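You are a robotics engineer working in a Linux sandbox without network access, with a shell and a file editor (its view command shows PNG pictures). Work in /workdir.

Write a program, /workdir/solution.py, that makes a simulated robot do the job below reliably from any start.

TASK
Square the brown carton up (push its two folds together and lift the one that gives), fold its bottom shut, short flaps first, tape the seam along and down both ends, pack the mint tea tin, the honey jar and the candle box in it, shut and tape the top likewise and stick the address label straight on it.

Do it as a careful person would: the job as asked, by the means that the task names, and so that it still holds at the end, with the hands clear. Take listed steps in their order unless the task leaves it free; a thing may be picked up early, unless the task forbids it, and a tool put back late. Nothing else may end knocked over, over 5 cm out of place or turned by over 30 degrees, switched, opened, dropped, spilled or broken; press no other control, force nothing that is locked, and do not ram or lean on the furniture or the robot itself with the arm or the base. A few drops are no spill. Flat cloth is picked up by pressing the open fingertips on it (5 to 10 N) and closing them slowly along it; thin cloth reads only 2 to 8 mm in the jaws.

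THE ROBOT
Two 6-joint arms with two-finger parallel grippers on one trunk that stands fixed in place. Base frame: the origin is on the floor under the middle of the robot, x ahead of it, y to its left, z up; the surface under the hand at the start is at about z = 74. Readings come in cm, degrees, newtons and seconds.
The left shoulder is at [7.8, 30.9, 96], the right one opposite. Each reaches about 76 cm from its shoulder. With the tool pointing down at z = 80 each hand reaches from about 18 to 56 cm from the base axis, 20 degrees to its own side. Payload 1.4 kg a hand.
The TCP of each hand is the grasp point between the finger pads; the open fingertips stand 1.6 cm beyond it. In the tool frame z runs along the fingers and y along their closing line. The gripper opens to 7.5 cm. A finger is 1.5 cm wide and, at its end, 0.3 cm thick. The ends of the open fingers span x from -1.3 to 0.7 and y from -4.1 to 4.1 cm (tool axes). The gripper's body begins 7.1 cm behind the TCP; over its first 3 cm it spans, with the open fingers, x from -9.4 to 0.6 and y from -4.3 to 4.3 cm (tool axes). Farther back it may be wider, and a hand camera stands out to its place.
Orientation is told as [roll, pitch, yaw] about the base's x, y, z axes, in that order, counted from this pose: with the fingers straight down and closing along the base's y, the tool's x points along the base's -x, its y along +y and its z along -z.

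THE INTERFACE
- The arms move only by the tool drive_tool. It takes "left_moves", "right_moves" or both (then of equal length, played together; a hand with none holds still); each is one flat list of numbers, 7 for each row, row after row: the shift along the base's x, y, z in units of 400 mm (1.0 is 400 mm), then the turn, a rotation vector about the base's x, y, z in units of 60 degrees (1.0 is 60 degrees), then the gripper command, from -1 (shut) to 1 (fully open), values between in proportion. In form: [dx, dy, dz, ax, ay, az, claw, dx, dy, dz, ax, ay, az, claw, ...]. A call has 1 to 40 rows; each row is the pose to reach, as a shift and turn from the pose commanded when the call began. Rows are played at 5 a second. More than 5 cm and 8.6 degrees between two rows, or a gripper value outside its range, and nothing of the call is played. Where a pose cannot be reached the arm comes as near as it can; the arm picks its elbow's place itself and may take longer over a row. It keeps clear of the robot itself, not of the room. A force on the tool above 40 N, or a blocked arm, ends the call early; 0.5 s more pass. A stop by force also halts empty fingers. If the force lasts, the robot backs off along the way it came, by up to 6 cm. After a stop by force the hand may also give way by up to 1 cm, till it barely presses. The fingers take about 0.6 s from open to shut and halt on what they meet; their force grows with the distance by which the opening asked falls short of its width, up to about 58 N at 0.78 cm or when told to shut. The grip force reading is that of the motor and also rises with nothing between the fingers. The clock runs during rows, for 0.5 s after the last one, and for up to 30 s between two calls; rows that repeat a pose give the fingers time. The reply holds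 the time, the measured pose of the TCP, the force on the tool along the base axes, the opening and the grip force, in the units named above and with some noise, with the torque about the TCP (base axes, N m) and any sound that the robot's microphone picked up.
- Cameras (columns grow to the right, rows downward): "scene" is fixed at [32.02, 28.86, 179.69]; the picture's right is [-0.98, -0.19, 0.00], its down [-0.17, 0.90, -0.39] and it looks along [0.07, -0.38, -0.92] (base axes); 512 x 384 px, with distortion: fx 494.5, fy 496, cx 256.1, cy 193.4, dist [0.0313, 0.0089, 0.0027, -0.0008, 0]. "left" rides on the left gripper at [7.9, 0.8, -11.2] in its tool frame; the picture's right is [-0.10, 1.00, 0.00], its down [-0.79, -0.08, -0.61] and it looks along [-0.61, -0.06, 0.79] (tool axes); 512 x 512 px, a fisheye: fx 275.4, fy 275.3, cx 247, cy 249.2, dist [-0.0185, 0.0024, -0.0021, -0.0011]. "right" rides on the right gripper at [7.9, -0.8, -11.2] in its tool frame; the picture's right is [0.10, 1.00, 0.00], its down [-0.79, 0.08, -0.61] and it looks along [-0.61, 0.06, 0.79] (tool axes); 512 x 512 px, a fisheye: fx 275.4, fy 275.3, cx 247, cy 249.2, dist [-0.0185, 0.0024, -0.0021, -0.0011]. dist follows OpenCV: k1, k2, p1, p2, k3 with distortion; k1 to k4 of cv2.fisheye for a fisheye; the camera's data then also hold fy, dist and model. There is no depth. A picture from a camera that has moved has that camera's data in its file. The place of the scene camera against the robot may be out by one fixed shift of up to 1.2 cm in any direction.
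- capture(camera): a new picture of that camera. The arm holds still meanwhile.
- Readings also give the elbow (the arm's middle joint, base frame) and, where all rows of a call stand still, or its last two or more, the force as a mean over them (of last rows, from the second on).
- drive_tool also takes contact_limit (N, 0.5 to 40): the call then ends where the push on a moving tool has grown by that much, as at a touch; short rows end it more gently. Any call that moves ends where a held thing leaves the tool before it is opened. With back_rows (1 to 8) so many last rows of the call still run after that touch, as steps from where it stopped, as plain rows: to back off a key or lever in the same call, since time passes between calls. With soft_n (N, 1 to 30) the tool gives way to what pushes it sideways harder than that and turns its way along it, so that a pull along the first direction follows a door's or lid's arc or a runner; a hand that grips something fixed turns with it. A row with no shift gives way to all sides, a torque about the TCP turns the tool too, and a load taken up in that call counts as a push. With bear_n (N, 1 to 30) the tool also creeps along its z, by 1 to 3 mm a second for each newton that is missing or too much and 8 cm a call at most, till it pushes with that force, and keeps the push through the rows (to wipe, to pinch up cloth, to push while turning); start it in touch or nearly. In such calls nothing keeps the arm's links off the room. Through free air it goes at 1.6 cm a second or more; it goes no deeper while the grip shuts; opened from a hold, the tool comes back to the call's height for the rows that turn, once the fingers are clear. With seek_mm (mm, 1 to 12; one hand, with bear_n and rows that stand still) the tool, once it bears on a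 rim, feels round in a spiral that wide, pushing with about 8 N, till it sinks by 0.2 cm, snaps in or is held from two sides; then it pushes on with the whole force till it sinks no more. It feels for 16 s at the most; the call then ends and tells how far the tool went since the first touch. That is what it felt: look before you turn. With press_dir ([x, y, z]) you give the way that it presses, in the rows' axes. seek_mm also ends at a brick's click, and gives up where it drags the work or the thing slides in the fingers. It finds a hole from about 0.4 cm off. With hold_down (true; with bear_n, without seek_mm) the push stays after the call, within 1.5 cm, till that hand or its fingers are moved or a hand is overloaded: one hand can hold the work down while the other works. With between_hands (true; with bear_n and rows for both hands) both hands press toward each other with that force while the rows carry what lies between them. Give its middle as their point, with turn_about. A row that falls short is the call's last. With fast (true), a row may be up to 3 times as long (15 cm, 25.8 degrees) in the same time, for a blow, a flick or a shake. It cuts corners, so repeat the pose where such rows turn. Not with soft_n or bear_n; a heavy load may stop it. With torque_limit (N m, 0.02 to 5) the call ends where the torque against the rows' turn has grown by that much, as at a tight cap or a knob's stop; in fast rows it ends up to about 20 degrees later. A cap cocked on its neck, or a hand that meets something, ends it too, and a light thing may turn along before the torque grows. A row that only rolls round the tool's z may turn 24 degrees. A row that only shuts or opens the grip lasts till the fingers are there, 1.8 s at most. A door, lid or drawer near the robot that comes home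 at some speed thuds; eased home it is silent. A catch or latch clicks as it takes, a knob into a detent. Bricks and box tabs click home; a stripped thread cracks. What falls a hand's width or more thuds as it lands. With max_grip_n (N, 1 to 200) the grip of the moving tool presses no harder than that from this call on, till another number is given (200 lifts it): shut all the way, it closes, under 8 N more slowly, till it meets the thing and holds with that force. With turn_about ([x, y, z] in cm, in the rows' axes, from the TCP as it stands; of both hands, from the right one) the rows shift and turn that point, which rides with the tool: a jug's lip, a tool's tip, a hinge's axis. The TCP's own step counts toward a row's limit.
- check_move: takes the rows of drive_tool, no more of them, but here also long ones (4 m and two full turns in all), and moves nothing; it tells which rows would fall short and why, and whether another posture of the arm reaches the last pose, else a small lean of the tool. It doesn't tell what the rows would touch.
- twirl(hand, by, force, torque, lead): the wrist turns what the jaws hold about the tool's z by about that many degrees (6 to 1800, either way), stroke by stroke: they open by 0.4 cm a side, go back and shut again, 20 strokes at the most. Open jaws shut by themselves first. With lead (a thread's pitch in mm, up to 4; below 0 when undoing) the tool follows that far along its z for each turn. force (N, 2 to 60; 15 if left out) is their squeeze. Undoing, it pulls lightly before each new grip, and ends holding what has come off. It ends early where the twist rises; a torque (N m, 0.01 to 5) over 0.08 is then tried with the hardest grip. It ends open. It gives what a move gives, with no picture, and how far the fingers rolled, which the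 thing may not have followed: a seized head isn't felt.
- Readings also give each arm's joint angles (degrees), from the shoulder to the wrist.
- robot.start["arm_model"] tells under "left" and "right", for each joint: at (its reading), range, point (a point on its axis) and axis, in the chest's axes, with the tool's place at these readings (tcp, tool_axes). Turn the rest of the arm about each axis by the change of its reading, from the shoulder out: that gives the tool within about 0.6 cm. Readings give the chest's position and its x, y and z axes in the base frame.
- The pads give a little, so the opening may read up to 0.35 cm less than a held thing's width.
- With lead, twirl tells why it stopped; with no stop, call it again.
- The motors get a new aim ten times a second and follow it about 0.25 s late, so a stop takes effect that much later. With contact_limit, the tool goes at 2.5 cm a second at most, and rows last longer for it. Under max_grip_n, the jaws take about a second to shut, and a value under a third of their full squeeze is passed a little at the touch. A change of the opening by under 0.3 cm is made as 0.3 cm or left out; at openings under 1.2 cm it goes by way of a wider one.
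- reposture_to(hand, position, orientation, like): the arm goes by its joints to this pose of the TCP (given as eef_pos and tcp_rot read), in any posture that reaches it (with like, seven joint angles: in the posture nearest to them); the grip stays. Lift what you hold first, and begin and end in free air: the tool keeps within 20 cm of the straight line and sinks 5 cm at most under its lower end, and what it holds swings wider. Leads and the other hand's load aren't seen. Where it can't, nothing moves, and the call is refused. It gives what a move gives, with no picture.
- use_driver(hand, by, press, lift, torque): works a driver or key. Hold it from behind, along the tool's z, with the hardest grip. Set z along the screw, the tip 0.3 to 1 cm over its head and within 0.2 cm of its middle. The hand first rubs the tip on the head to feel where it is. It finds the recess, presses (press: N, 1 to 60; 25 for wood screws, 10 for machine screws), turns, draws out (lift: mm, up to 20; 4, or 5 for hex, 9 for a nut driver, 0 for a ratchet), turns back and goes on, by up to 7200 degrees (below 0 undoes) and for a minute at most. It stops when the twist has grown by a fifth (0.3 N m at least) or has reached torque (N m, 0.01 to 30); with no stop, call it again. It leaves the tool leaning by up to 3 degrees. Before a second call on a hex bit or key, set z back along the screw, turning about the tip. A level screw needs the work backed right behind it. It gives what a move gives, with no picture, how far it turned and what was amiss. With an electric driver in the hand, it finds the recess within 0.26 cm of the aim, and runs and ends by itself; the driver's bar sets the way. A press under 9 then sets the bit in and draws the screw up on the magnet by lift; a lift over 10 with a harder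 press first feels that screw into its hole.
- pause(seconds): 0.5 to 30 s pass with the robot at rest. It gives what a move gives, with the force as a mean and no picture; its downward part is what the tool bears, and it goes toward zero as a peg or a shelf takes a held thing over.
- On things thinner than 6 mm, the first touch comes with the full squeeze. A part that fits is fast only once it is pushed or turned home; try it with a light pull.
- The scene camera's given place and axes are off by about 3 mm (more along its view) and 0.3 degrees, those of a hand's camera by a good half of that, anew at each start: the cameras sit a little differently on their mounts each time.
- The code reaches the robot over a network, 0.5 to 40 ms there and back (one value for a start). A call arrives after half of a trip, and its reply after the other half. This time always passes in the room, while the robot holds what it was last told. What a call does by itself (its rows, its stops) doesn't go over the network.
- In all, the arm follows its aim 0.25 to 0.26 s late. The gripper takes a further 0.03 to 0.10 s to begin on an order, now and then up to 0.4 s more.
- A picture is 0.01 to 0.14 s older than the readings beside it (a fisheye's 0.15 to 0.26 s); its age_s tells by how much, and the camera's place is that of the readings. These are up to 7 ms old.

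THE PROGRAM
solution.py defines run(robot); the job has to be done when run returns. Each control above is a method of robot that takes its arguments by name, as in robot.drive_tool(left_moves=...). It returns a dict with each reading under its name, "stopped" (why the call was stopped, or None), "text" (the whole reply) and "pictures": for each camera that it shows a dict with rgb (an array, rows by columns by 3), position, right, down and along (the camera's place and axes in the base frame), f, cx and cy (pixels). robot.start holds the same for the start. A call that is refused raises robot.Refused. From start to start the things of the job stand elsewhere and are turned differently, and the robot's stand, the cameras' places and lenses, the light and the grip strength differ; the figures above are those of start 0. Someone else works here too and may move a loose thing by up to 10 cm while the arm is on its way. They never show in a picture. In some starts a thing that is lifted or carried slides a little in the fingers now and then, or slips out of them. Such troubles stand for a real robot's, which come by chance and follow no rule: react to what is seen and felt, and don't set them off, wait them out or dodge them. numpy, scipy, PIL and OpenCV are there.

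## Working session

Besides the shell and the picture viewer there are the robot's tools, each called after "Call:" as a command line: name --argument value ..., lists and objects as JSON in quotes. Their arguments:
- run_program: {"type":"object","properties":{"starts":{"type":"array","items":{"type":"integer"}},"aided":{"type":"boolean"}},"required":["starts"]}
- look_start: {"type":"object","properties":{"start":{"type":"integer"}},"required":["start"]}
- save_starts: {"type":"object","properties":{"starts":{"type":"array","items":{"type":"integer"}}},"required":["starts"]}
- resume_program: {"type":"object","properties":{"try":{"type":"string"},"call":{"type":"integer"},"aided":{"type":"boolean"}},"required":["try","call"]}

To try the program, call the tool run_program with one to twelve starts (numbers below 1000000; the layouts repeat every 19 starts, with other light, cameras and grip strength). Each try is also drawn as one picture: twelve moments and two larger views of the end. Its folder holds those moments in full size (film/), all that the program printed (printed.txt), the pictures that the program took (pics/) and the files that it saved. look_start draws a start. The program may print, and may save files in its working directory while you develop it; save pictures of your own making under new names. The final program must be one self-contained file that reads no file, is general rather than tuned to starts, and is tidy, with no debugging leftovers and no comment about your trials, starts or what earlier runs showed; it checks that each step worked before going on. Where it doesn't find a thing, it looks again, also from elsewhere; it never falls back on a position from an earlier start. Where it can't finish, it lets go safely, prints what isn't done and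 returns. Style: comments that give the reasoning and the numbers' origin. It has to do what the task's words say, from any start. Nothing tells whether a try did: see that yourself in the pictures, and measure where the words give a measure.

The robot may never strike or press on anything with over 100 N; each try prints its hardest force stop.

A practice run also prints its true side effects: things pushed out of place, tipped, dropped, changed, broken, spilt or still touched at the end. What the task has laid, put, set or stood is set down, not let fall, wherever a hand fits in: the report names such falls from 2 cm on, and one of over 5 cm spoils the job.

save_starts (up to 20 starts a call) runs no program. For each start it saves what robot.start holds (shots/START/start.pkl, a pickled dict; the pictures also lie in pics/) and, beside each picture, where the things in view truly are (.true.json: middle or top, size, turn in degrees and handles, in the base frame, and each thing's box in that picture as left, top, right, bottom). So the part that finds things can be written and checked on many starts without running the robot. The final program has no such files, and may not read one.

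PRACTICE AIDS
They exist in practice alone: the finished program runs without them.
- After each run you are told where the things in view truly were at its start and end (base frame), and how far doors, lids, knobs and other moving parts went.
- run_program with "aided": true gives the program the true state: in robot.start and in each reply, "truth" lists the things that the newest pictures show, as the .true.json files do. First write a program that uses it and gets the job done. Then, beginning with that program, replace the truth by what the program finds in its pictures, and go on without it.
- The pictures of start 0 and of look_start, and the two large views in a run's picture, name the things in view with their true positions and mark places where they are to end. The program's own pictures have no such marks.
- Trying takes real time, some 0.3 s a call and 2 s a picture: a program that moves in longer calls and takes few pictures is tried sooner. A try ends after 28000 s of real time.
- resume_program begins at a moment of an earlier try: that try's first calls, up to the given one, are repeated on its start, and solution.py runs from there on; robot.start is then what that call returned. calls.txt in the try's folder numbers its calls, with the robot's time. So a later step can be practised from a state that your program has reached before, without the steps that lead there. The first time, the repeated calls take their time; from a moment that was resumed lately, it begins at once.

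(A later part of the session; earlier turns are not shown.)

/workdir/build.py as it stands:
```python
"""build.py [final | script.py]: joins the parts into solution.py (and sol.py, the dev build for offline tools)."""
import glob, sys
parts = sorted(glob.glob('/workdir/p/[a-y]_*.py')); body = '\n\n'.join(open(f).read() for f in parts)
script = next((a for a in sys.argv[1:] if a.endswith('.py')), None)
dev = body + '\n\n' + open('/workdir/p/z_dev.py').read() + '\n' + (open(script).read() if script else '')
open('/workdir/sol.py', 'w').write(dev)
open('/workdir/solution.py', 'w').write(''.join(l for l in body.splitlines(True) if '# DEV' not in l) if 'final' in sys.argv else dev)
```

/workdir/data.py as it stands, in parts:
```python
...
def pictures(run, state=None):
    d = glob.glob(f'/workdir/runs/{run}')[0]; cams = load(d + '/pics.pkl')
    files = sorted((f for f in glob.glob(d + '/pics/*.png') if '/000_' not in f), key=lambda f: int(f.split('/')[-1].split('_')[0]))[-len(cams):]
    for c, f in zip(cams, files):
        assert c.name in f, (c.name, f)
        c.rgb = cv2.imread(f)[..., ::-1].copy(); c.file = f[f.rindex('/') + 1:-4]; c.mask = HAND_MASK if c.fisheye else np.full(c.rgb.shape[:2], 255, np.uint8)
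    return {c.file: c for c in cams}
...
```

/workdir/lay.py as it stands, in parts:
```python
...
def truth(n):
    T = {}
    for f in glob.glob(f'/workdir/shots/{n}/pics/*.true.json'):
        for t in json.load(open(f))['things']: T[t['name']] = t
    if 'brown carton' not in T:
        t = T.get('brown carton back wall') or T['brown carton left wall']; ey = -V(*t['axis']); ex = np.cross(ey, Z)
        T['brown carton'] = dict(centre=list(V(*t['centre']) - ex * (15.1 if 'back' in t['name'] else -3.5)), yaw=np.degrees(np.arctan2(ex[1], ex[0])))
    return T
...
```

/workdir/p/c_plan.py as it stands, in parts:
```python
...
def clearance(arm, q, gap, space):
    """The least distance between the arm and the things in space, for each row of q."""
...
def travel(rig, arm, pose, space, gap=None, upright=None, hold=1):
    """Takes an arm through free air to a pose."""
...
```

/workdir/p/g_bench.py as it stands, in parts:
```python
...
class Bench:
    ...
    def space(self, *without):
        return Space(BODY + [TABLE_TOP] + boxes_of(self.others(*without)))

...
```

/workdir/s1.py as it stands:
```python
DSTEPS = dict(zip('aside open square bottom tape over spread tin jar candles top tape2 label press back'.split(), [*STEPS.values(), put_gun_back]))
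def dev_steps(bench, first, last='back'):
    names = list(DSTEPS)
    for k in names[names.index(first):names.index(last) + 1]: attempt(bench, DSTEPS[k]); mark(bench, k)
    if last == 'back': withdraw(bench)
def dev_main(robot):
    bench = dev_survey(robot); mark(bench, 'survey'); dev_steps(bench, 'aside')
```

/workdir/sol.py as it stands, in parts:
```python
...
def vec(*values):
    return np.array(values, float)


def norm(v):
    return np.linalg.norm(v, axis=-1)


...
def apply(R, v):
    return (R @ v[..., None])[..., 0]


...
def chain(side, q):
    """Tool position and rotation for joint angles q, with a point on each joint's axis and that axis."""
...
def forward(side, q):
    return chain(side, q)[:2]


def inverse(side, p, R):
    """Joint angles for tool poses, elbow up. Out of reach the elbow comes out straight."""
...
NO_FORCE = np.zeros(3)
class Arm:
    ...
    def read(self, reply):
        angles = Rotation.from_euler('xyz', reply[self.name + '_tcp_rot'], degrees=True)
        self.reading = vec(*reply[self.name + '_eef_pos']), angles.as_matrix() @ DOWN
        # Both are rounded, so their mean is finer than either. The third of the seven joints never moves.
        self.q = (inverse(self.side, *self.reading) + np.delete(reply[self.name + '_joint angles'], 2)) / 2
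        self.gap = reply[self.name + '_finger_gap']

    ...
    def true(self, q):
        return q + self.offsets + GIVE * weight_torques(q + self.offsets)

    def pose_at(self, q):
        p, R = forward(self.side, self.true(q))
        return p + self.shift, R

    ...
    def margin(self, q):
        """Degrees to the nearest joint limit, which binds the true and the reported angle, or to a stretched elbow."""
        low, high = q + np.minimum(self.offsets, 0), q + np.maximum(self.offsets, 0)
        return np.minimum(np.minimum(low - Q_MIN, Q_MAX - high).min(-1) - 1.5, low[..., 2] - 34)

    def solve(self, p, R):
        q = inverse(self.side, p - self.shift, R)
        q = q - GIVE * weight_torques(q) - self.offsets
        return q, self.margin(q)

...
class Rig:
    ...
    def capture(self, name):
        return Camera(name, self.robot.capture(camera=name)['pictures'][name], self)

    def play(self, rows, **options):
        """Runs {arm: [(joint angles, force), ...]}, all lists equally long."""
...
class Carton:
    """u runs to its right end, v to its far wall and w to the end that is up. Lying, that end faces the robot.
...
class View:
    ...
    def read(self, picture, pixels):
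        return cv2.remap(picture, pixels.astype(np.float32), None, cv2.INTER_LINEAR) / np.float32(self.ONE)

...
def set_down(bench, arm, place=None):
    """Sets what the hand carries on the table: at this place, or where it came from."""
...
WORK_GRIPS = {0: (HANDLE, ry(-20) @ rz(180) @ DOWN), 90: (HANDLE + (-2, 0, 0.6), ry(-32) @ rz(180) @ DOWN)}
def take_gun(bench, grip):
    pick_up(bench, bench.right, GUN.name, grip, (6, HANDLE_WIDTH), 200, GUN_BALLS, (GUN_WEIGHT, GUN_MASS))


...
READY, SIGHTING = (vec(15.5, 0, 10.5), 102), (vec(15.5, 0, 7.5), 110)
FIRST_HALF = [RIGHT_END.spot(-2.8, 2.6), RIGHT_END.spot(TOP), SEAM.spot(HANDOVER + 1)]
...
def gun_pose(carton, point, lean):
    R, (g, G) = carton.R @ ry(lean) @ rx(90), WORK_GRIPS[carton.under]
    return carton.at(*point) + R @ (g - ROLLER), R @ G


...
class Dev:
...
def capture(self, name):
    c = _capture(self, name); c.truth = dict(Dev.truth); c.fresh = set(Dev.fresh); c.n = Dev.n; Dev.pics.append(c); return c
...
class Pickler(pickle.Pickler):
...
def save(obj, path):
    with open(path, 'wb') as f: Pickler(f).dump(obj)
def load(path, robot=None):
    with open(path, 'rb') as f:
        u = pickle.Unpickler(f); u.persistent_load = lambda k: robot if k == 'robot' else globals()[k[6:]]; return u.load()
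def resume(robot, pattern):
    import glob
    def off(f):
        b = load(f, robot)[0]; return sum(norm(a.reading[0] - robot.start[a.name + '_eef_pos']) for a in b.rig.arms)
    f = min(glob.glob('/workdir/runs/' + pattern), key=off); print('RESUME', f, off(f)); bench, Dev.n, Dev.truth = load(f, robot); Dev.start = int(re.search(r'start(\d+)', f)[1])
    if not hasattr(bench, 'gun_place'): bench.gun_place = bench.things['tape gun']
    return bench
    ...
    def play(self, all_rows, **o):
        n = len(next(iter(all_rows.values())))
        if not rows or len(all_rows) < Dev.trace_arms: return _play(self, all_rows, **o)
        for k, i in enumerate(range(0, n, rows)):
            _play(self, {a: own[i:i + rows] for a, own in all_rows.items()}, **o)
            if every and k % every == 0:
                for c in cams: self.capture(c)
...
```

```bash
cd /workdir; cat > q17.py <<'E'
from data import *
np.set_printoptions(precision=1)
run = '137_start3039'
b = load(f'runs/{run}/state_aside.pkl'); bench, n = b[0], b[1]; rig = bench.rig; arm = rig.right
cams = [c for c in pictures(run).values() if c.n > n and c.name == 'right']
def jac(q):
    p, R, J, A = chain(-1, q); return np.array([np.r_[np.cross(a, p - j) / 100, a] for j, a in zip(J, A)]).T
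D = []
for c in cams[1:14]:
    q = c.postures['right'][0]; p, R = arm.pose_at(q); g, G = WORK_GRIPS[0]
    t = vec(*c.truth['red tape gun']['centre']) - R @ ((vec(0, 0, 2.9) - g) @ G) + bench.gauge[:3]
    D.append((q, t - p - (0.4, 0.1, 0.6)))
c = load('runs/136_start3020/state_top.pkl')[0].carton
for spot, e in (SIGHTING, (-1.5, -1.9, 0.4)), (FIRST_HALF[0], (-1.9, -1.9, 0.7)), ((vec(9.5, 0, 6.6), 114), (-0.4, -0.8, -0.2)), ((vec(-13, 0, 2.2), 37), (-1.7, -1.8, 0.5)):
    D.append((arm.solve(*gun_pose(c, *spot))[0], c.R @ e))
if __name__ == '__main__':
  for q, e in D:
    qt = arm.true(q); p, R = forward(-1, qt); s = arm.shift - bench.gauge[:3]
    dq = np.degrees(np.linalg.solve(jac(qt), np.r_[s / 100, 0, 0, 0])); p2, R2 = forward(-1, qt + dq)
    ex = inverse(-1, p + s, R)
    print(qt.round(), 'err', e, 'dq', dq.round(), '2nd', p2 - p - s, 'exact true', ex.round())
E
python3 q17.py
```

```text
[-65.  34. 100.  45.  69.  95.] err [-1.  -0.1 -1. ] dq [ 6.  5. -4. -3.  0.  6.] 2nd [ 0.1  0.3 -0. ] exact true [-60.  39.  95.  42.  70. 101.]
[-38.  27.  58.  64.  23. -34.] err [ 0.1 -0.   0.3] dq [ 3.  6. -4. -9.  2.  8.] 2nd [0.  0.3 0. ] exact true [-35.  33.  52.  57.  25. -27.]
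[-41.  41.  67.  54.  18. -34.] err [-0.3 -0.1  0.4] dq [ 3.  6. -6. -9.  1. 10.] 2nd [-0.   0.3  0.1] exact true [-38.  48.  59.  46.  19. -25.]
[-39.  28.  66.  59.  20. -31.] err [ 0.1 -0.1  0. ] dq [  3.   5.  -3. -11.   2.   9.] 2nd [0.  0.3 0.1] exact true [-36.  34.  61.  51.  21. -23.]
[-16. -26. 113.  32.  46. -20.] err [-0.  -0.1 -0. ] dq [ 3.  7.  0. -9.  3.  2.] 2nd [-0.1  0.2 -0.2] exact true [-14. -18. 112.  24.  48. -19.]
[ 32. -43. 123.  28.  98. -19.] err [-0.6  0.  -0.2] dq [-9.  6.  2. -9. -9. -3.] 2nd [-0.  -0.7 -0.1] exact true [ 25. -36. 125.  19.  91. -21.]
[ 88. -17. 126.  17. 159. -20.] err [-2.1  0.4  0.3] dq [ -9.  -2.   8. -20.  -8. -15.] 2nd [ 0.1 -0.6  0.7] exact true [ 79. -16. 131.   1. 151. -31.]
[ 92.  -9. 123.  18. 162. -16.] err [-2.5  0.5  0.5] dq [ -9.  -3.  10. -24.  -6. -18.] 2nd [ 0.1 -0.6  0.8] exact true [ 83. -10. 130.  -1. 155. -30.]
[ 91.  -6. 137.  -2. 162. -19.] err [-2.4  0.4  0.5] dq [ -9.   0.   8. -25.  -7. -18.] 2nd [ 0.1 -0.7  0.9] exact true [ 82.  -4. 143. -22. 155. -32.]
[ 82. -25. 138.  10. 148.  -9.] err [-1.   0.1 -0.1] dq [-11.   0.   6. -16.  -9. -11.] 2nd [ 0.1 -0.5  0.5] exact true [ 71. -23. 142.  -3. 139. -18.]
[ 82. -22. 107.  38. 147.  -4.] err [-0.8  0.2 -0.2] dq [-11.  -2.   7. -14.  -9. -11.] 2nd [ 0.2 -0.5  0.4] exact true [ 72. -23. 112.  26. 138. -13.]
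[ 21. -38. 110.  38.  84. -17.] err [-0.2  0.1 -0.1] dq [-6.  6.  3. -8. -6. -2.] 2nd [-0.1 -0.5 -0.2] exact true [ 16. -32. 112.  31.  80. -19.]
[-29.  -5.  88.  45.  33. -28.] err [0.  0.1 0.1] dq [ 4.  6. -1. -9.  3.  4.] 2nd [ 0.   0.3 -0.1] exact true [-26.   1.  86.  38.  36. -24.]
[-25.  13.  83.  53.  36. -30.] err [-2.4  0.2  0.4] dq [ 3.  7. -5. -5.  1.  4.] 2nd [-0.   0.2 -0.2] exact true [-23.  21.  77.  49.  37. -27.]
[-30.  32.  88.  43.  27. -33.] err [-2.6  0.6  0.7] dq [ 3.  8. -8. -5.  1.  6.] 2nd [-0.1  0.3 -0.1] exact true [-27.  40.  79.  40.  28. -28.]
[-22.   4.  98.  44.  36. -23.] err [-0.9 -0.1 -0.2] dq [ 2.  8. -5. -6.  1.  4.] 2nd [-0.   0.2 -0.2] exact true [-19.  13.  92.  39.  37. -20.]
[ 95.  35.  79.  63. 161.  29.] err [-2.4  0.5  0.5] dq [ -6.  -5.  13. -24.  -0. -18.] 2nd [ 0.1 -0.5  0.5] exact true [ 89.  31.  90.  40. 160.  12.]
```

```bash
cd /workdir; grep -n "^def \|^class \|^    def " p/c_plan.py p/g_bench.py | cut -c1-150; cat > x1.py <<'E'
exec(open('/workdir/s1.py').read())
def dev_main(robot):
    bench = resume(robot, '137_start*/state_aside.pkl')
    rig, arm = bench.rig, bench.right
    c = Carton(40.5, -20.7, -57, under=90)
    take_gun(bench, lambda _: WORK_GRIPS[90]); rig.capture('right'); D = []
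    def tell(name):
        g = Dev.fresh.get('red tape gun'); (p, R), (_, gg, G) = arm.pose, arm.cargo
        if g is None: return
        centre = p + R @ ((vec(0, 0, 2.9) - gg) @ G); handle = p + R @ ((vec(-9.36, -1.75, 2.9) - gg) @ G)
        D.append((name, arm.q.copy(), vec(*g['centre']) - centre + bench.gauge[:3], vec(*g['handles'][0]) - handle + bench.gauge[:3], arm.reading, Dev.reply['right_joint angles'], Dev.reply['right_elbow']))
        save(D, 'D.pkl')
    tell('lifted')
    travel(rig, arm, gun_pose(c, *SIGHTING), bench.space(), hold=3); q0 = arm.aim.copy(); space = bench.space()
    for j in range(6):
        for sign in 1, -1:
            way = []
            for k in range(1, 9):
                q = q0 + np.eye(6)[j] * sign * 6 * k
                if arm.margin(q) < 3 or clearance(arm, q[None], 2.2, space)[0] < 3: break
                rig.play({arm: [(q, NO_FORCE)] * 3}); tell(f'j{j + 1}'); way.append(q)
            rig.play({arm: [(q, NO_FORCE) for q in way[::-1] + [q0] * 3]}); tell(f'j{j + 1}')
    set_down(bench, arm)
E
python3 build.py x1.py; grep MARK runs/137_start3039/out.txt
```

```text
p/c_plan.py:17:def hand_balls(side, gap):
p/c_plan.py:35:def forearm_start(joints, axes):
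p/c_plan.py:41:def wrist_motor(joints, axes):
p/c_plan.py:46:def arm_balls(side, q, hand):
p/c_plan.py:57:def link_boxes(side, q, gap, shift=0):
p/c_plan.py:69:class Space:
p/c_plan.py:75:    def plus(self, things=(), work=()):
p/c_plan.py:78:    def beside(self, arm, q=None, gap=None):
p/c_plan.py:87:def clearance(arm, q, gap, space):
p/c_plan.py:105:def strain(margin, room=2.0):
p/c_plan.py:110:def digging(R):
p/c_plan.py:115:def posture_cost(arm, p, R, gap, space, wish=0, room=2.0, keep=300):
p/c_plan.py:126:def best_hand(arms, cost, low, high, what):
p/c_plan.py:136:def thread(arm, stages, gap=0, stiff=1.0, keep=400):
p/c_plan.py:167:def blend(keys, rotations):
p/c_plan.py:176:def plan_tips(rig, paths, keys, space_at, choices=None, pressing=(), stiff=3.0):
p/c_plan.py:199:    def poses(arm):
p/c_plan.py:206:def backed(pose, by):
p/c_plan.py:211:def raised(pose, by):
p/c_plan.py:215:def joint_line(side, q0, q1, step, turn):
p/c_plan.py:223:def find_path(arm, q0, q1, gap, space, upright, room):
p/c_plan.py:233:    def advance(a, b):
p/c_plan.py:245:    def grow(tree, q):
p/c_plan.py:277:def travel(rig, arm, pose, space, gap=None, upright=None, hold=1):
p/c_plan.py:293:def back_off(rig, arm, space, far=6):
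p/c_plan.py:305:def bring(rig, poses, space, gap, hold=1):
p/c_plan.py:318:def park(rig, arm, space):
p/g_bench.py:3:class Bench:
p/g_bench.py:6:    def __init__(self, rig):
p/g_bench.py:17:    def carton(self):
p/g_bench.py:20:    def note(self, thing):
p/g_bench.py:24:    def others(self, *names):
p/g_bench.py:27:    def space(self, *without):
p/g_bench.py:30:    def bare_at(self, points):
p/g_bench.py:34:    def view(self, arm, target, space, way=None, distance=36.0):
p/g_bench.py:62:    def look(self, model, *arms, aim=False, least=0.25, **more):
p/g_bench.py:85:    def settle_doubt(self, **more):
p/g_bench.py:91:    def approach(self, name, poses, gap, **more):
p/g_bench.py:103:    def best_place(self, thing, wish, give, room, extra=lambda places: 0):
p/g_bench.py:121:    def survey_pictures(self, way):
p/g_bench.py:129:    def find_all(self, cameras):
p/g_bench.py:164:    def map_table(self, views):
MARK survey call 121 cpu 14 clock 128.7
MARK aside call 147 cpu 14 clock None
```

Call:
resume_program --try "137_start3039" --call 147 --aided true

```text
start 3039: the program ran to its end; ended at 168 s after 19 calls; force stops 0; side effects: parcel gun is still touched; picture: runs/139_start3039/film.png
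truly, at the start (base frame, cm): brown carton middle [40.7, -8.1, 74.2], turned -85.0 degrees; mint tea tin middle [31.5, 24.4, 78.0], turned -90.0 degrees; brown carton inside top [36.5, -8.5, 81.8], turned -85.0 degrees; honey jar middle [31.5, 17.0, 77.8], turned -90.0 degrees; candle box middle [31.5, 9.6, 77.1], turned 0.0 degrees; address label middle [49.4, 17.0, 81.5], turned -90.0 degrees; gift tray middle [31.5, 17.0, 74.7], turned -90.0 degrees; brown carton front bottom flap middle [32.1, -8.8, 74.2], turned to 0.0 degrees (shut 90.0, open 0.0); brown carton back bottom flap middle [33.3, -23.8, 75.1], turned to 0.0 degrees (shut 90.0, open 0.0); brown carton left bottom flap middle [32.2, -5.3, 74.8], turned to 0.0 degrees (shut 90.0, open 0.0); label feeder middle [52.0, 17.0, 77.7], turned -90.0 degrees; brown carton back wall middle [41.9, -23.1, 75.1], turned to 178.0 degrees (shut 90.0, open 0.0); brown carton left wall middle [40.4, -4.6, 74.8], turned to 2.0 degrees (shut 90.0, open 0.0); brown carton front top flap middle [49.3, -7.5, 74.2], turned to 0.0 degrees (shut 90.0, open 0.0); brown carton left top flap middle [48.7, -4.0, 74.8], turned to 0.0 degrees (shut 90.0, open 0.0); brown carton back top flap middle [50.5, -22.4, 75.1], turned to 0.0 degrees (shut 90.0, open 0.0)
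truly, at the end (base frame, cm): brown carton middle [40.7, -8.1, 74.2], turned -85.0 degrees; mint tea tin middle [31.5, 24.4, 78.0], turned -90.0 degrees; brown carton inside top [36.5, -8.5, 81.8], turned -85.0 degrees; honey jar middle [31.5, 17.0, 77.8], turned -90.0 degrees; candle box middle [31.5, 9.6, 77.1], turned 0.0 degrees; address label middle [49.4, 17.0, 81.5], turned -90.0 degrees; red tape gun middle [39.9, -58.9, 82.5], turned 20.0 degrees; yellow t-shirt middle [56.7, -73.7, 76.3], its own corners (two of the hem, then the upper outer ends) [[58.7, -82.5, 74.2], [64.6, -75.5, 75.5], [65.5, -68.1, 75.1], [46.6, -77.2, 74.1]], the middle of its top edge [60.0, -62.9, 75.4], 24% lying open; brown carton right bottom flap middle [34.0, -27.2, 74.4], turned to -0.0 degrees (shut 90.0, open 0.0); brown carton right wall middle [42.2, -26.6, 74.4], turned to 2.0 degrees (shut 90.0, open 0.0); brown carton back bottom flap middle [33.3, -23.8, 75.1], turned to 0.0 degrees (shut 90.0, open 0.0); gift tray middle [31.5, 17.0, 74.7], turned -90.0 degrees; brown carton back wall middle [41.9, -23.1, 75.1], turned to 178.0 degrees (shut 90.0, open 0.0); brown carton right top flap middle [50.4, -25.9, 74.4], turned to -0.0 degrees (shut 90.0, open 0.0); brown carton back top flap middle [50.5, -22.4, 75.1], turned to 0.0 degrees (shut 90.0, open 0.0)
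truly, parts that move: brown carton front bottom flap turns from 90 (shut) to 0 (open) degrees: 0 at the start, 0 to 0 on the way, 0 at the end; brown carton back bottom flap turns from 90 (shut) to 0 (open) degrees: 0 at the start, 0 to 0 on the way, 0 at the end; brown carton left bottom flap turns from 90 (shut) to 0 (open) degrees: 0 at the start, 0 to 0 on the way, 0 at the end; brown carton back wall turns from 90 (shut) to 0 (open) degrees: 178 at the start, 178 to 178 on the way, 178 at the end; brown carton left wall turns from 90 (shut) to 0 (open) degrees: 2 at the start, 2 to 2 on the way, 2 at the end; brown carton front top flap turns from 90 (shut) to 0 (open) degrees: 0 at the start, 0 to 0 on the way, 0 at the end; brown carton left top flap turns from 90 (shut) to 0 (open) degrees: 0 at the start, 0 to 0 on the way, 0 at the end; brown carton back top flap turns from 90 (shut) to 0 (open) degrees: 0 at the start, 0 to 0 on the way, 0 at the end
EXC
wall 18 cpu 1
```

```bash
cd /workdir; tail -3 runs/139*/out.txt | cut -c1-150; cat > q18.py <<'E'
from data import *
D = load(glob.glob('runs/139*/D.pkl')[0])
print(D[0][2], D[1][1].round())
for j in range(6):
    own = sorted([d for d in D if d[0] == f'j{j + 1}'], key=lambda d: d[1][j])
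    print('joint', j + 1)
    print('  q', *['%5.0f' % d[1][j] for d in own])
    for k in range(3): print('  ' + 'xyz'[k], *['%5.1f' % d[3][k] for d in own])
E
python3 q18.py
```

```text
    D.append((name, arm.q.copy(), vec(*g['centre']) - centre + bench.gauge[:3], vec(*g['handles'][0]) - handle + bench.gauge[:3], arm.reading, Dev.rep
                                                                                                                                               ~~~~~~~
KeyError: 'right_joint angles'Traceback (most recent call last):
  File "/workdir/q18.py", line 2, in <module>
    D = load(glob.glob('runs/139*/D.pkl')[0])
             ~~~~~~~~~~~~~~~~~~~~~~~~~~~~^^^
IndexError: list index out of range
```

```bash
cd /workdir; sed -i "s/Dev.reply\['right_/Dev.last['right_/g" x1.py; python3 build.py x1.py; sed -i 's/139\*/140*/' q18.py
```

```text
(no output)
```

Call:
resume_program --try "137_start3039" --call 147 --aided true

```text
start 3039: the program ran to its end; ended at 303 s after 201 calls; force stops 0; side effects: none; picture: runs/140_start3039/film.png
truly, at the start (base frame, cm): brown carton middle [40.7, -8.1, 74.2], turned -85.0 degrees; mint tea tin middle [31.5, 24.4, 78.0], turned -90.0 degrees; brown carton inside top [36.5, -8.5, 81.8], turned -85.0 degrees; honey jar middle [31.5, 17.0, 77.8], turned -90.0 degrees; candle box middle [31.5, 9.6, 77.1], turned 0.0 degrees; address label middle [49.4, 17.0, 81.5], turned -90.0 degrees; gift tray middle [31.5, 17.0, 74.7], turned -90.0 degrees; brown carton front bottom flap middle [32.1, -8.8, 74.2], turned to 0.0 degrees (shut 90.0, open 0.0); brown carton back bottom flap middle [33.3, -23.8, 75.1], turned to 0.0 degrees (shut 90.0, open 0.0); brown carton left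 bottom flap middle [32.2, -5.3, 74.8], turned to 0.0 degrees (shut 90.0, open 0.0); label feeder middle [52.0, 17.0, 77.7], turned -90.0 degrees; brown carton back wall middle [41.9, -23.1, 75.1], turned to 178.0 degrees (shut 90.0, open 0.0); brown carton left wall middle [40.4, -4.6, 74.8], turned to 2.0 degrees (shut 90.0, open 0.0); brown carton front top flap middle [49.3, -7.5, 74.2], turned to 0.0 degrees (shut 90.0, open 0.0); brown carton left top flap middle [48.7, -4.0, 74.8], turned to 0.0 degrees (shut 90.0, open 0.0); brown carton back top flap middle [50.5, -22.4, 75.1], turned to 0.0 degrees (shut 90.0, open 0.0)
truly, at the end (base frame, cm): brown carton middle [40.7, -8.1, 74.2], turned -85.0 degrees; mint tea tin middle [31.5, 24.4, 78.0], turned -90.0 degrees; brown carton inside top [36.5, -8.5, 81.8], turned -85.0 degrees; honey jar middle [31.5, 17.0, 77.8], turned -90.0 degrees; candle box middle [31.5, 9.6, 77.1], turned 0.0 degrees; address label middle [49.4, 17.0, 81.5], turned -90.0 degrees; red tape gun middle [40.0, -59.2, 76.9], turned 21.0 degrees; yellow t-shirt middle [56.7, -73.7, 76.3], its own corners (two of the hem, then the upper outer ends) [[58.7, -82.5, 74.2], [64.6, -75.5, 75.5], [65.5, -68.1, 75.1], [46.6, -77.2, 74.1]], the middle of its top edge [60.0, -62.9, 75.4], 24% lying open; brown carton right bottom flap middle [34.0, -27.2, 74.4], turned to -0.0 degrees (shut 90.0, open 0.0); brown carton right wall middle [42.2, -26.6, 74.4], turned to 2.0 degrees (shut 90.0, open 0.0); gift tray middle [31.5, 17.0, 74.7], turned -90.0 degrees; brown carton back bottom flap middle [33.3, -23.8, 75.1], turned to 0.0 degrees (shut 90.0, open 0.0); brown carton back wall middle [41.9, -23.1, 75.1], turned to 178.0 degrees (shut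 90.0, open 0.0); brown carton right top flap middle [50.4, -25.9, 74.4], turned to -0.0 degrees (shut 90.0, open 0.0)
truly, parts that move: brown carton front bottom flap turns from 90 (shut) to 0 (open) degrees: 0 at the start, 0 to 0 on the way, 0 at the end; brown carton back bottom flap turns from 90 (shut) to 0 (open) degrees: 0 at the start, 0 to 0 on the way, 0 at the end; brown carton left bottom flap turns from 90 (shut) to 0 (open) degrees: 0 at the start, 0 to 0 on the way, 0 at the end; brown carton back wall turns from 90 (shut) to 0 (open) degrees: 178 at the start, 178 to 178 on the way, 178 at the end; brown carton left wall turns from 90 (shut) to 0 (open) degrees: 2 at the start, 2 to 2 on the way, 2 at the end; brown carton front top flap turns from 90 (shut) to 0 (open) degrees: 0 at the start, 0 to 0 on the way, 0 at the end; brown carton left top flap turns from 90 (shut) to 0 (open) degrees: 0 at the start, 0 to 0 on the way, 0 at the end; brown carton back top flap turns from 90 (shut) to 0 (open) degrees: 0 at the start, 0 to 0 on the way, 0 at the end
wall 218 cpu 2
```

```bash
cd /workdir; tail -3 runs/140*/out.txt | cut -c1-150; python3 q18.py
```

```text
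[344] r 33.5 -63.5 75.6 e -0.3 -0.2 -0.2 F -0 2 2 | th=2 40.7 -8.1 74.2 y-85 t0
[346] r 33.5 -63.5 83.6 e -0.1 -0.4 -0.1 F 1 -1 -2 | th=2 40.7 -8.1 74.2 y-85 t0
  LOOK tape gun 39.5 -59.9 22.4  moved 0.2 -0.4 1.0 score 0.50 err 0.3 -0.3 0.0 1.4
[-0.1  0.1 -0.7] [-24.  33.  54.  59.  35. -37.]
joint 1
  q   -79   -73   -67   -61   -55   -49   -43   -37   -31   -30   -24   -18   -12    -6    -0     6    12    18
  x  -0.1   0.4   0.7   0.8   0.7   0.7  -0.2  -0.6  -1.0  -1.1  -1.2  -1.5  -1.7  -1.8  -2.0  -2.1  -2.1  -2.2
  y  -0.7  -0.5  -0.4  -0.3  -0.2   0.0  -0.1   0.0   0.2   0.0   0.3   0.4   0.5   0.5   0.6   0.6   0.6   0.6
  z   0.6   0.5   0.4   0.4   0.4   0.5   0.5   0.6   0.7   0.8   0.6   0.6   0.7   0.7   0.7   0.7   0.8   0.7
joint 2
  q   -16    -9    -4     3     8    15    20    27    32    32    39
  x   0.2   0.5   0.6   0.5   0.6   0.6   0.0  -0.7  -1.0  -1.0  -1.4
  y   0.6   0.5   0.3   0.3   0.2   0.2   0.1   0.1   0.1   0.3   0.2
  z   0.4   0.4   0.5   0.5   0.6   0.5   0.5   0.6   0.7   0.9   0.8
joint 3
  q    42    47    53    54    60    65    71    77
  x  -1.5  -1.3  -1.1  -1.1  -0.9  -0.7  -0.6  -0.4
  y   0.3   0.3   0.3   0.3   0.3   0.3   0.2   0.1
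  z   0.8   0.8   0.8   0.8   0.8   0.8   0.7   0.6
joint 4
  q    11    18    25    30    36    42    48    54    60    60    66    72
  x  -1.6  -1.5  -1.4  -1.4  -1.4  -1.3  -1.2  -1.2  -1.1  -1.1  -1.1  -1.0
  y   0.4   0.3   0.3   0.3   0.2   0.2   0.3   0.3   0.3   0.2   0.3   0.2
  z   1.0   1.0   1.0   0.9   0.9   0.9   0.9   0.9   0.8   0.8   0.8   0.7
joint 5
  q    11    17    23    29    34    35    41    47    53    58    65    71    77    83
  x  -1.5   0.2  -0.6  -1.0  -0.9  -1.1  -1.3  -1.4  -1.3  -1.5  -1.5  -1.6  -1.6  -1.6
  y   0.0   0.0   0.2   0.3   0.1   0.2   0.3   0.2   0.1   0.1   0.1   0.1  -0.0  -0.0
  z   2.3   1.0   1.0   0.8   0.9   0.8   0.7   0.7   0.6   0.6   0.4   0.3   0.4   0.2
joint 6
  q   -86   -80   -73   -68   -61   -56   -50   -43   -38   -37   -31   -25   -20   -14    -7    -1     5    10
  x  -1.6  -1.5  -1.5  -1.4  -1.3  -1.3  -1.3  -1.2  -1.1  -1.2  -1.1  -1.1  -1.1  -1.1  -1.0  -1.0  -1.0  -1.1
  y   0.6   0.5   0.4   0.5   0.4   0.4   0.2   0.2   0.2   0.2   0.1   0.1   0.1   0.0  -0.0  -0.1  -0.1  -0.2
  z   0.8   0.8   0.8   0.9   0.9   0.9   0.9   0.9   0.8   0.9   0.8   0.8   0.8   0.7   0.7   0.7   0.6   0.5
```

```bash
cd /workdir; cat > q19.py <<'E'
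from q17 import *
E = load(glob.glob('runs/140*/D.pkl')[0])
def line(q, e, more=''):
    r, R = forward(-1, q); p0 = forward(-1, arm.true(q))[0]
    print(q.round().astype(int), 'ex %.1f' % e[0], 'read', r.round().astype(int), 'e0', p0 - r, 'true-read', p0 + arm.shift + e - bench.gauge[:3] - r, more)
for j, step in (0, 2), (1, 2), (2, 4), (3, 6), (4, 2):
    for d in sorted([d for d in E if d[0] == f'j{j + 1}'], key=lambda d: d[1][j])[::step]: line(d[1], d[3], abs(inverse(-1, *d[4]) - np.delete(d[5], 2)).max().round(1))
    print()
for q, e in D[:13]: line(q, e + (0.4, 0.1, 0.6))
E
python3 q19.py
```

```text
[-79  34  51  61  33 -38] ex -0.1 read [ 27 -75 109] e0 [-0.3  3.2 -1.1] true-read [ 3.8  2.4 -2. ] 0.1
[-67  33  52  62  33 -39] ex 0.7 read [ 36 -69 109] e0 [-1.  3. -1.] true-read [ 4.   2.5 -2.1] 0.2
[-55  33  52  61  33 -39] ex 0.7 read [ 44 -62 109] e0 [-1.6  2.8 -1. ] true-read [ 3.4  2.4 -2.1] 0.1
[-43  32  52  62  33 -39] ex -0.2 read [ 49 -53 109] e0 [-2.1  2.4 -1. ] true-read [ 1.9  2.2 -2. ] 0.1
[-31  33  52  61  34 -39] ex -1.0 read [ 53 -44 109] e0 [-2.6  1.9 -1.1] true-read [ 0.7  1.9 -1.9] 0.2
[-24  33  54  59  35 -37] ex -1.2 read [ 55 -39 108] e0 [-2.8  1.6 -1.1] true-read [ 0.2  1.8 -2. ] 0.3
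[-12  33  52  60  35 -37] ex -1.7 read [ 56 -28 108] e0 [-3.1  1.  -1.1] true-read [-0.6  1.4 -1.9] 0.2
[  0  33  52  60  35 -37] ex -2.0 read [ 54 -18 108] e0 [-3.2  0.3 -1.1] true-read [-1.   0.8 -1.9] 0.3
[ 12  33  53  60  35 -38] ex -2.1 read [ 51  -8 108] e0 [-3.2 -0.4 -1.1] true-read [-1.1  0.2 -1.8] 0.1

[-31 -16  52  61  33 -37] ex 0.2 read [ 32 -31 139] e0 [-1.3  1.2 -2.9] true-read [ 3.1  1.7 -4. ] 0.1
[-30  -4  51  62  33 -38] ex 0.6 read [ 39 -35 134] e0 [-1.7  1.4 -2.6] true-read [ 3.1  1.6 -3.5] 0.1
[-31   8  52  62  33 -38] ex 0.6 read [ 45 -39 127] e0 [-2.   1.6 -2.2] true-read [ 2.8  1.7 -3. ] 0.0
[-30  20  52  61  34 -38] ex 0.0 read [ 50 -42 118] e0 [-2.4  1.7 -1.7] true-read [ 1.9  1.7 -2.6] 0.1
[-30  32  53  61  34 -38] ex -1.0 read [ 53 -44 109] e0 [-2.6  1.9 -1.1] true-read [ 0.6  1.8 -1.9] 0.2
[-30  39  52  60  35 -37] ex -1.4 read [ 55 -44 103] e0 [-2.7  1.9 -0.8] true-read [ 0.1  2.  -1.5] 0.2

[-30  34  42  60  34 -38] ex -1.5 read [ 55 -44 114] e0 [-2.4  1.8 -1.7] true-read [ 0.2  1.9 -2.4] 0.2
[-30  33  60  60  35 -38] ex -0.9 read [ 53 -43 104] e0 [-2.7  1.9 -0.7] true-read [ 0.6  2.1 -1.4] 0.2

[-30  34  54  11  34 -37] ex -1.6 read [ 63 -49 119] e0 [-1.2  1.1 -3.4] true-read [ 1.4  1.4 -3.9] 0.1
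[-30  33  54  48  34 -38] ex -1.2 read [ 57 -45 109] e0 [-2.5  1.8 -1.7] true-read [ 0.6  2.  -2.3] 0.2

[-30  37  52  63  11 -38] ex -1.5 read [ 53 -39 110] e0 [-1.9  1.3 -0.3] true-read [0.8 1.2 0.5] 0.2
[-30  33  54  62  23 -39] ex -0.6 read [ 53 -41 109] e0 [-2.3  1.6 -0.7] true-read [ 1.3  1.7 -1.2] 0.1
[-30  33  55  59  34 -37] ex -0.9 read [ 54 -44 107] e0 [-2.6  1.9 -1. ] true-read [ 0.7  1.9 -1.6] 0.1
[-30  34  54  60  41 -38] ex -1.3 read [ 54 -45 106] e0 [-2.8  2.  -1.1] true-read [ 0.2  2.1 -1.9] 0.1
[-30  34  54  60  53 -37] ex -1.3 read [ 53 -48 104] e0 [-3.   2.2 -1.4] true-read [-0.2  2.2 -2.2] 0.1
[-30  34  54  60  65 -38] ex -1.5 read [ 52 -51 103] e0 [-3.2  2.3 -1.5] true-read [-0.5  2.3 -2.7] 0.1
[-30  34  54  60  77 -38] ex -1.6 read [ 51 -54 103] e0 [-3.2  2.4 -1.7] true-read [-0.6  2.2 -2.8] 0.1

[-65  34 100  35  71  97] ex -0.6 read [ 33 -65  84] e0 [-1.2  3.8 -0.4] true-read [ 2.4  3.7 -2.3] 
[-38  27  57  54  24 -32] ex 0.5 read [ 51 -47 114] e0 [-2.   1.9 -1.2] true-read [ 2.7  1.9 -1.8] 
[-41  40  66  44  20 -32] ex 0.1 read [ 53 -50 100] e0 [-1.9  2.  -0.5] true-read [ 2.4  1.8 -1. ] 
[-39  27  66  49  21 -29] ex 0.5 read [ 50 -47 109] e0 [-2.   1.9 -0.8] true-read [ 2.7  1.7 -1.7] 
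[-16 -26 113  22  48 -18] ex 0.4 read [ 40 -29 117] e0 [-2.2  1.  -3.1] true-read [ 2.4  0.9 -4. ] 
[ 32 -43 123  17 100 -17] ex -0.2 read [ 34 -17 118] e0 [-1.6 -0.5 -4.1] true-read [ 2.3 -0.4 -5.2] 
[ 88 -17 125   7 161 -18] ex -1.7 read [ 23  -2 110] e0 [-0.2 -1.3 -1.8] true-read [ 2.3 -0.9 -2.3] 
[ 92  -9 123   8 164 -14] ex -2.1 read [ 21   0 108] e0 [-0.1 -1.4 -1.6] true-read [ 2.  -0.9 -1.9] 
[ 91  -6 137 -12 164 -17] ex -2.0 read [ 22  -1 102] e0 [-0.1 -1.3 -1.6] true-read [ 2.1 -0.9 -1.9] 
[ 82 -25 137   0 150  -7] ex -0.6 read [ 24  -4 106] e0 [-0.5 -1.6 -2.4] true-read [ 3.2 -1.4 -3.4] 
[ 82 -22 107  28 149  -3] ex -0.4 read [ 24  -3 119] e0 [-0.5 -1.6 -2.5] true-read [ 3.3 -1.4 -3.5] 
[ 21 -38 110  28  86 -15] ex 0.2 read [ 34 -19 122] e0 [-1.9 -0.2 -4.1] true-read [ 2.4 -0.2 -5.1] 
[-29  -5  88  35  35 -26] ex 0.4 read [ 45 -38 119] e0 [-2.1  1.5 -2.3] true-read [ 2.5  1.6 -3.1] 
```

```bash
cd /workdir; cat > q20.py <<'E'
from q17 import *
from scipy.optimize import least_squares
np.set_printoptions(precision=2)
E = [d for d in load(glob.glob('runs/140*/D.pkl')[0]) if d[1][4] > 12]
Q = np.array([d[1] for d in E] + [q for q, e in D[:13]]); ERR = np.array([d[3] for d in E] + [e + (0.4, 0.1, 0.6) for q, e in D[:13]]) + arm.shift - bench.gauge[:3]
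run2 = np.arange(len(Q)) >= len(E)
Rs = forward(-1, arm.true(Q))[1]
for label, Js in ('true', np.array([jac(arm.true(q)) for q in Q])), ('read', np.array([jac(q) for q in Q])):
  for kind in 'max', 'norm', 'dls', 'clip':
    def f(x):
        s = np.r_[x[:3] / 100, 0, 0, 0]
        if kind == 'dls':
            W = np.diag([1, 1, 1] + [x[10]] * 3); A = W @ Js
            dq = (A.transpose(0, 2, 1) @ np.linalg.solve(A @ A.transpose(0, 2, 1) + (x[3] / 200) ** 2 * np.eye(6), np.tile(s, (len(Q), 1))[..., None]))[..., 0]
        else:
            dq = np.linalg.solve(Js, np.tile(s, (len(Q), 1))[..., None])[..., 0]; cap = np.radians(x[3])
            dq = np.clip(dq, -cap, cap) if kind == 'clip' else dq * np.minimum(1, cap / (abs(dq).max(1) if kind == 'max' else norm(dq)))[:, None]
        return (apply(Js, dq)[:, :3] * 100 + apply(Rs, np.where(run2[:, None], x[4:7], x[7:10])) - ERR).ravel()
    r = least_squares(f, np.r_[4, 0, -1, 10, np.zeros(6), 0.5])
    print(label, kind, 'rms %.2f' % np.sqrt(np.mean(r.fun ** 2)), 'max %.2f' % abs(r.fun).max(), r.x)
E
python3 q20.py
```

```text
true max rms 0.16 max 0.81 [ 3.97 -0.63 -0.8   8.69 -0.29  0.16  0.84 -0.24  0.01  0.84  0.5 ]
true norm rms 0.24 max 1.09 [ 5.35 -1.02 -1.11 11.13 -0.34 -0.05  1.23 -0.3   0.03  0.93  0.5 ]
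true dls rms 0.40 max 1.30 [   3.21   -1.09   -0.33   11.81   -0.36    0.23    1.49   -0.39    0.3     0.9  -325.46]
true clip rms 0.43 max 1.76 [ 2.63 -0.79 -0.52 14.47 -0.51  0.04  1.36 -0.24  0.33  1.13  0.5 ]
read max rms 0.14 max 0.62 [ 4.06 -0.47 -0.96  8.19 -0.36  0.1   0.66 -0.3  -0.04  0.71  0.5 ]
read norm rms 0.22 max 1.02 [30.23 -4.48 -7.04 10.88 -0.38 -0.08  1.07 -0.32  0.01  0.79  0.5 ]
read dls rms 0.40 max 1.30 [  3.25  -1.03  -0.37  12.17  -0.38   0.22   1.38  -0.43   0.28   0.83 443.71]
read clip rms 0.82 max 3.86 [ 0.31 -0.09 -3.55 -0.23  0.06 -1.22  3.45 -0.83 -1.56  2.82  0.5 ]
```

```bash
cd /workdir; grep -n "\.shift\b\|\.true(\|\.offsets" p/*.py | grep -v "rig.shift(" | cut -c1-190; cat > q21.py <<'E'
from data import *
from scipy.optimize import least_squares
np.set_printoptions(precision=2)
S = []
for d in sorted(glob.glob('runs/13[368]_start*'), key=lambda d: int(d.split('start')[1]) % 19):
    b = load(d + '/state_survey.pkl')[0]
    for a in b.rig.arms: S.append((int(d.split('start')[1]) % 19, a, a.shift - b.gauge[:3]))
for give in 0, 1:
    def f(x): return np.array([forward(a.side, x[:6])[0] - forward(a.side, a.true(x[:6]) if give else x[:6] + a.offsets)[0] + x[6:] * (1, a.side, 1) - s for _, a, s in S]).ravel()
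    x0 = np.r_[0, 20, 90, 70, 90, 0, 0, 0, 0]
    r = least_squares(lambda x: np.r_[f(x), (x - x0)[:6] / 100], x0); e = f(r.x).reshape(-1, 3); print(give, r.x, e.std(0), forward(1, r.x[:6])[0], e[-6:].ravel())
E
python3 q21.py
```

```text
p/b_robot.py:17:        self.offsets, self.shift = np.zeros(6), np.zeros(3)       # of the joints' zeros and of the whole arm
p/b_robot.py:42:        return q + self.offsets + GIVE * weight_torques(q + self.offsets)
p/b_robot.py:45:        p, R = forward(self.side, self.true(q))
p/b_robot.py:46:        return p + self.shift, R
p/b_robot.py:70:        p, R = forward(self.side, self.true(self.q))
p/b_robot.py:71:        turn = 100 * abs(inverse(self.side, p + self.shift / 100, R) - inverse(self.side, p, R)).max()
p/b_robot.py:72:        return self.shift * (9.5 / max(turn, 9.5) - 1)
p/b_robot.py:76:        low, high = q + np.minimum(self.offsets, 0), q + np.maximum(self.offsets, 0)
p/b_robot.py:80:        q = inverse(self.side, p - self.shift, R)
p/b_robot.py:81:        q = q - GIVE * weight_torques(q) - self.offsets
p/b_robot.py:86:        p, R, joints, axes = chain(self.side, q + self.offsets)
p/b_robot.py:95:        borne = weight_torques(q + self.offsets)
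p/c_plan.py:83:        return Space([*self.things, *link_boxes(arm.side, arm.true(q), gap, arm.shift), *held], self.work,
p/c_plan.py:91:    centres, radii = arm_balls(arm.side, arm.true(q), hand)
p/c_plan.py:92:    centres += arm.shift
p/d_calib.py:61:            arm.offsets, arm.shift, arm.eye_shift, arm.eye_turn = own[:6], own[6:9], own[9:12], turned(own[12:])
p/f_see.py:43:                boxes = boxes + link_boxes(arm.side, arm.true(q), gap, arm.shift)
p/g_bench.py:149:        rig.scene_shift, rig.left.shift, rig.right.shift = rig.scene_shift - drop, rig.left.shift - drop, rig.right.shift - drop
0 [ 1.71 36.88 84.34 62.93 76.46  2.04  0.41 -0.    0.4 ] [0.16 0.12 0.21] [41.68 24.9  86.42] [-0.13 -0.06  0.19  0.06  0.22  0.04 -0.14 -0.04  0.25  0.21  0.24  0.03 -0.09 -0.11  0.19  0.17  0.1   0.12]
1 [ 1.72 36.14 84.06 63.15 77.68  2.7   0.16  0.03  0.01] [0.16 0.12 0.2 ] [41.87 25.17 86.9 ] [-0.13 -0.06  0.18  0.04  0.22  0.06 -0.14 -0.04  0.24  0.18  0.24  0.04 -0.09 -0.12  0.18  0.14  0.1   0.14]
```

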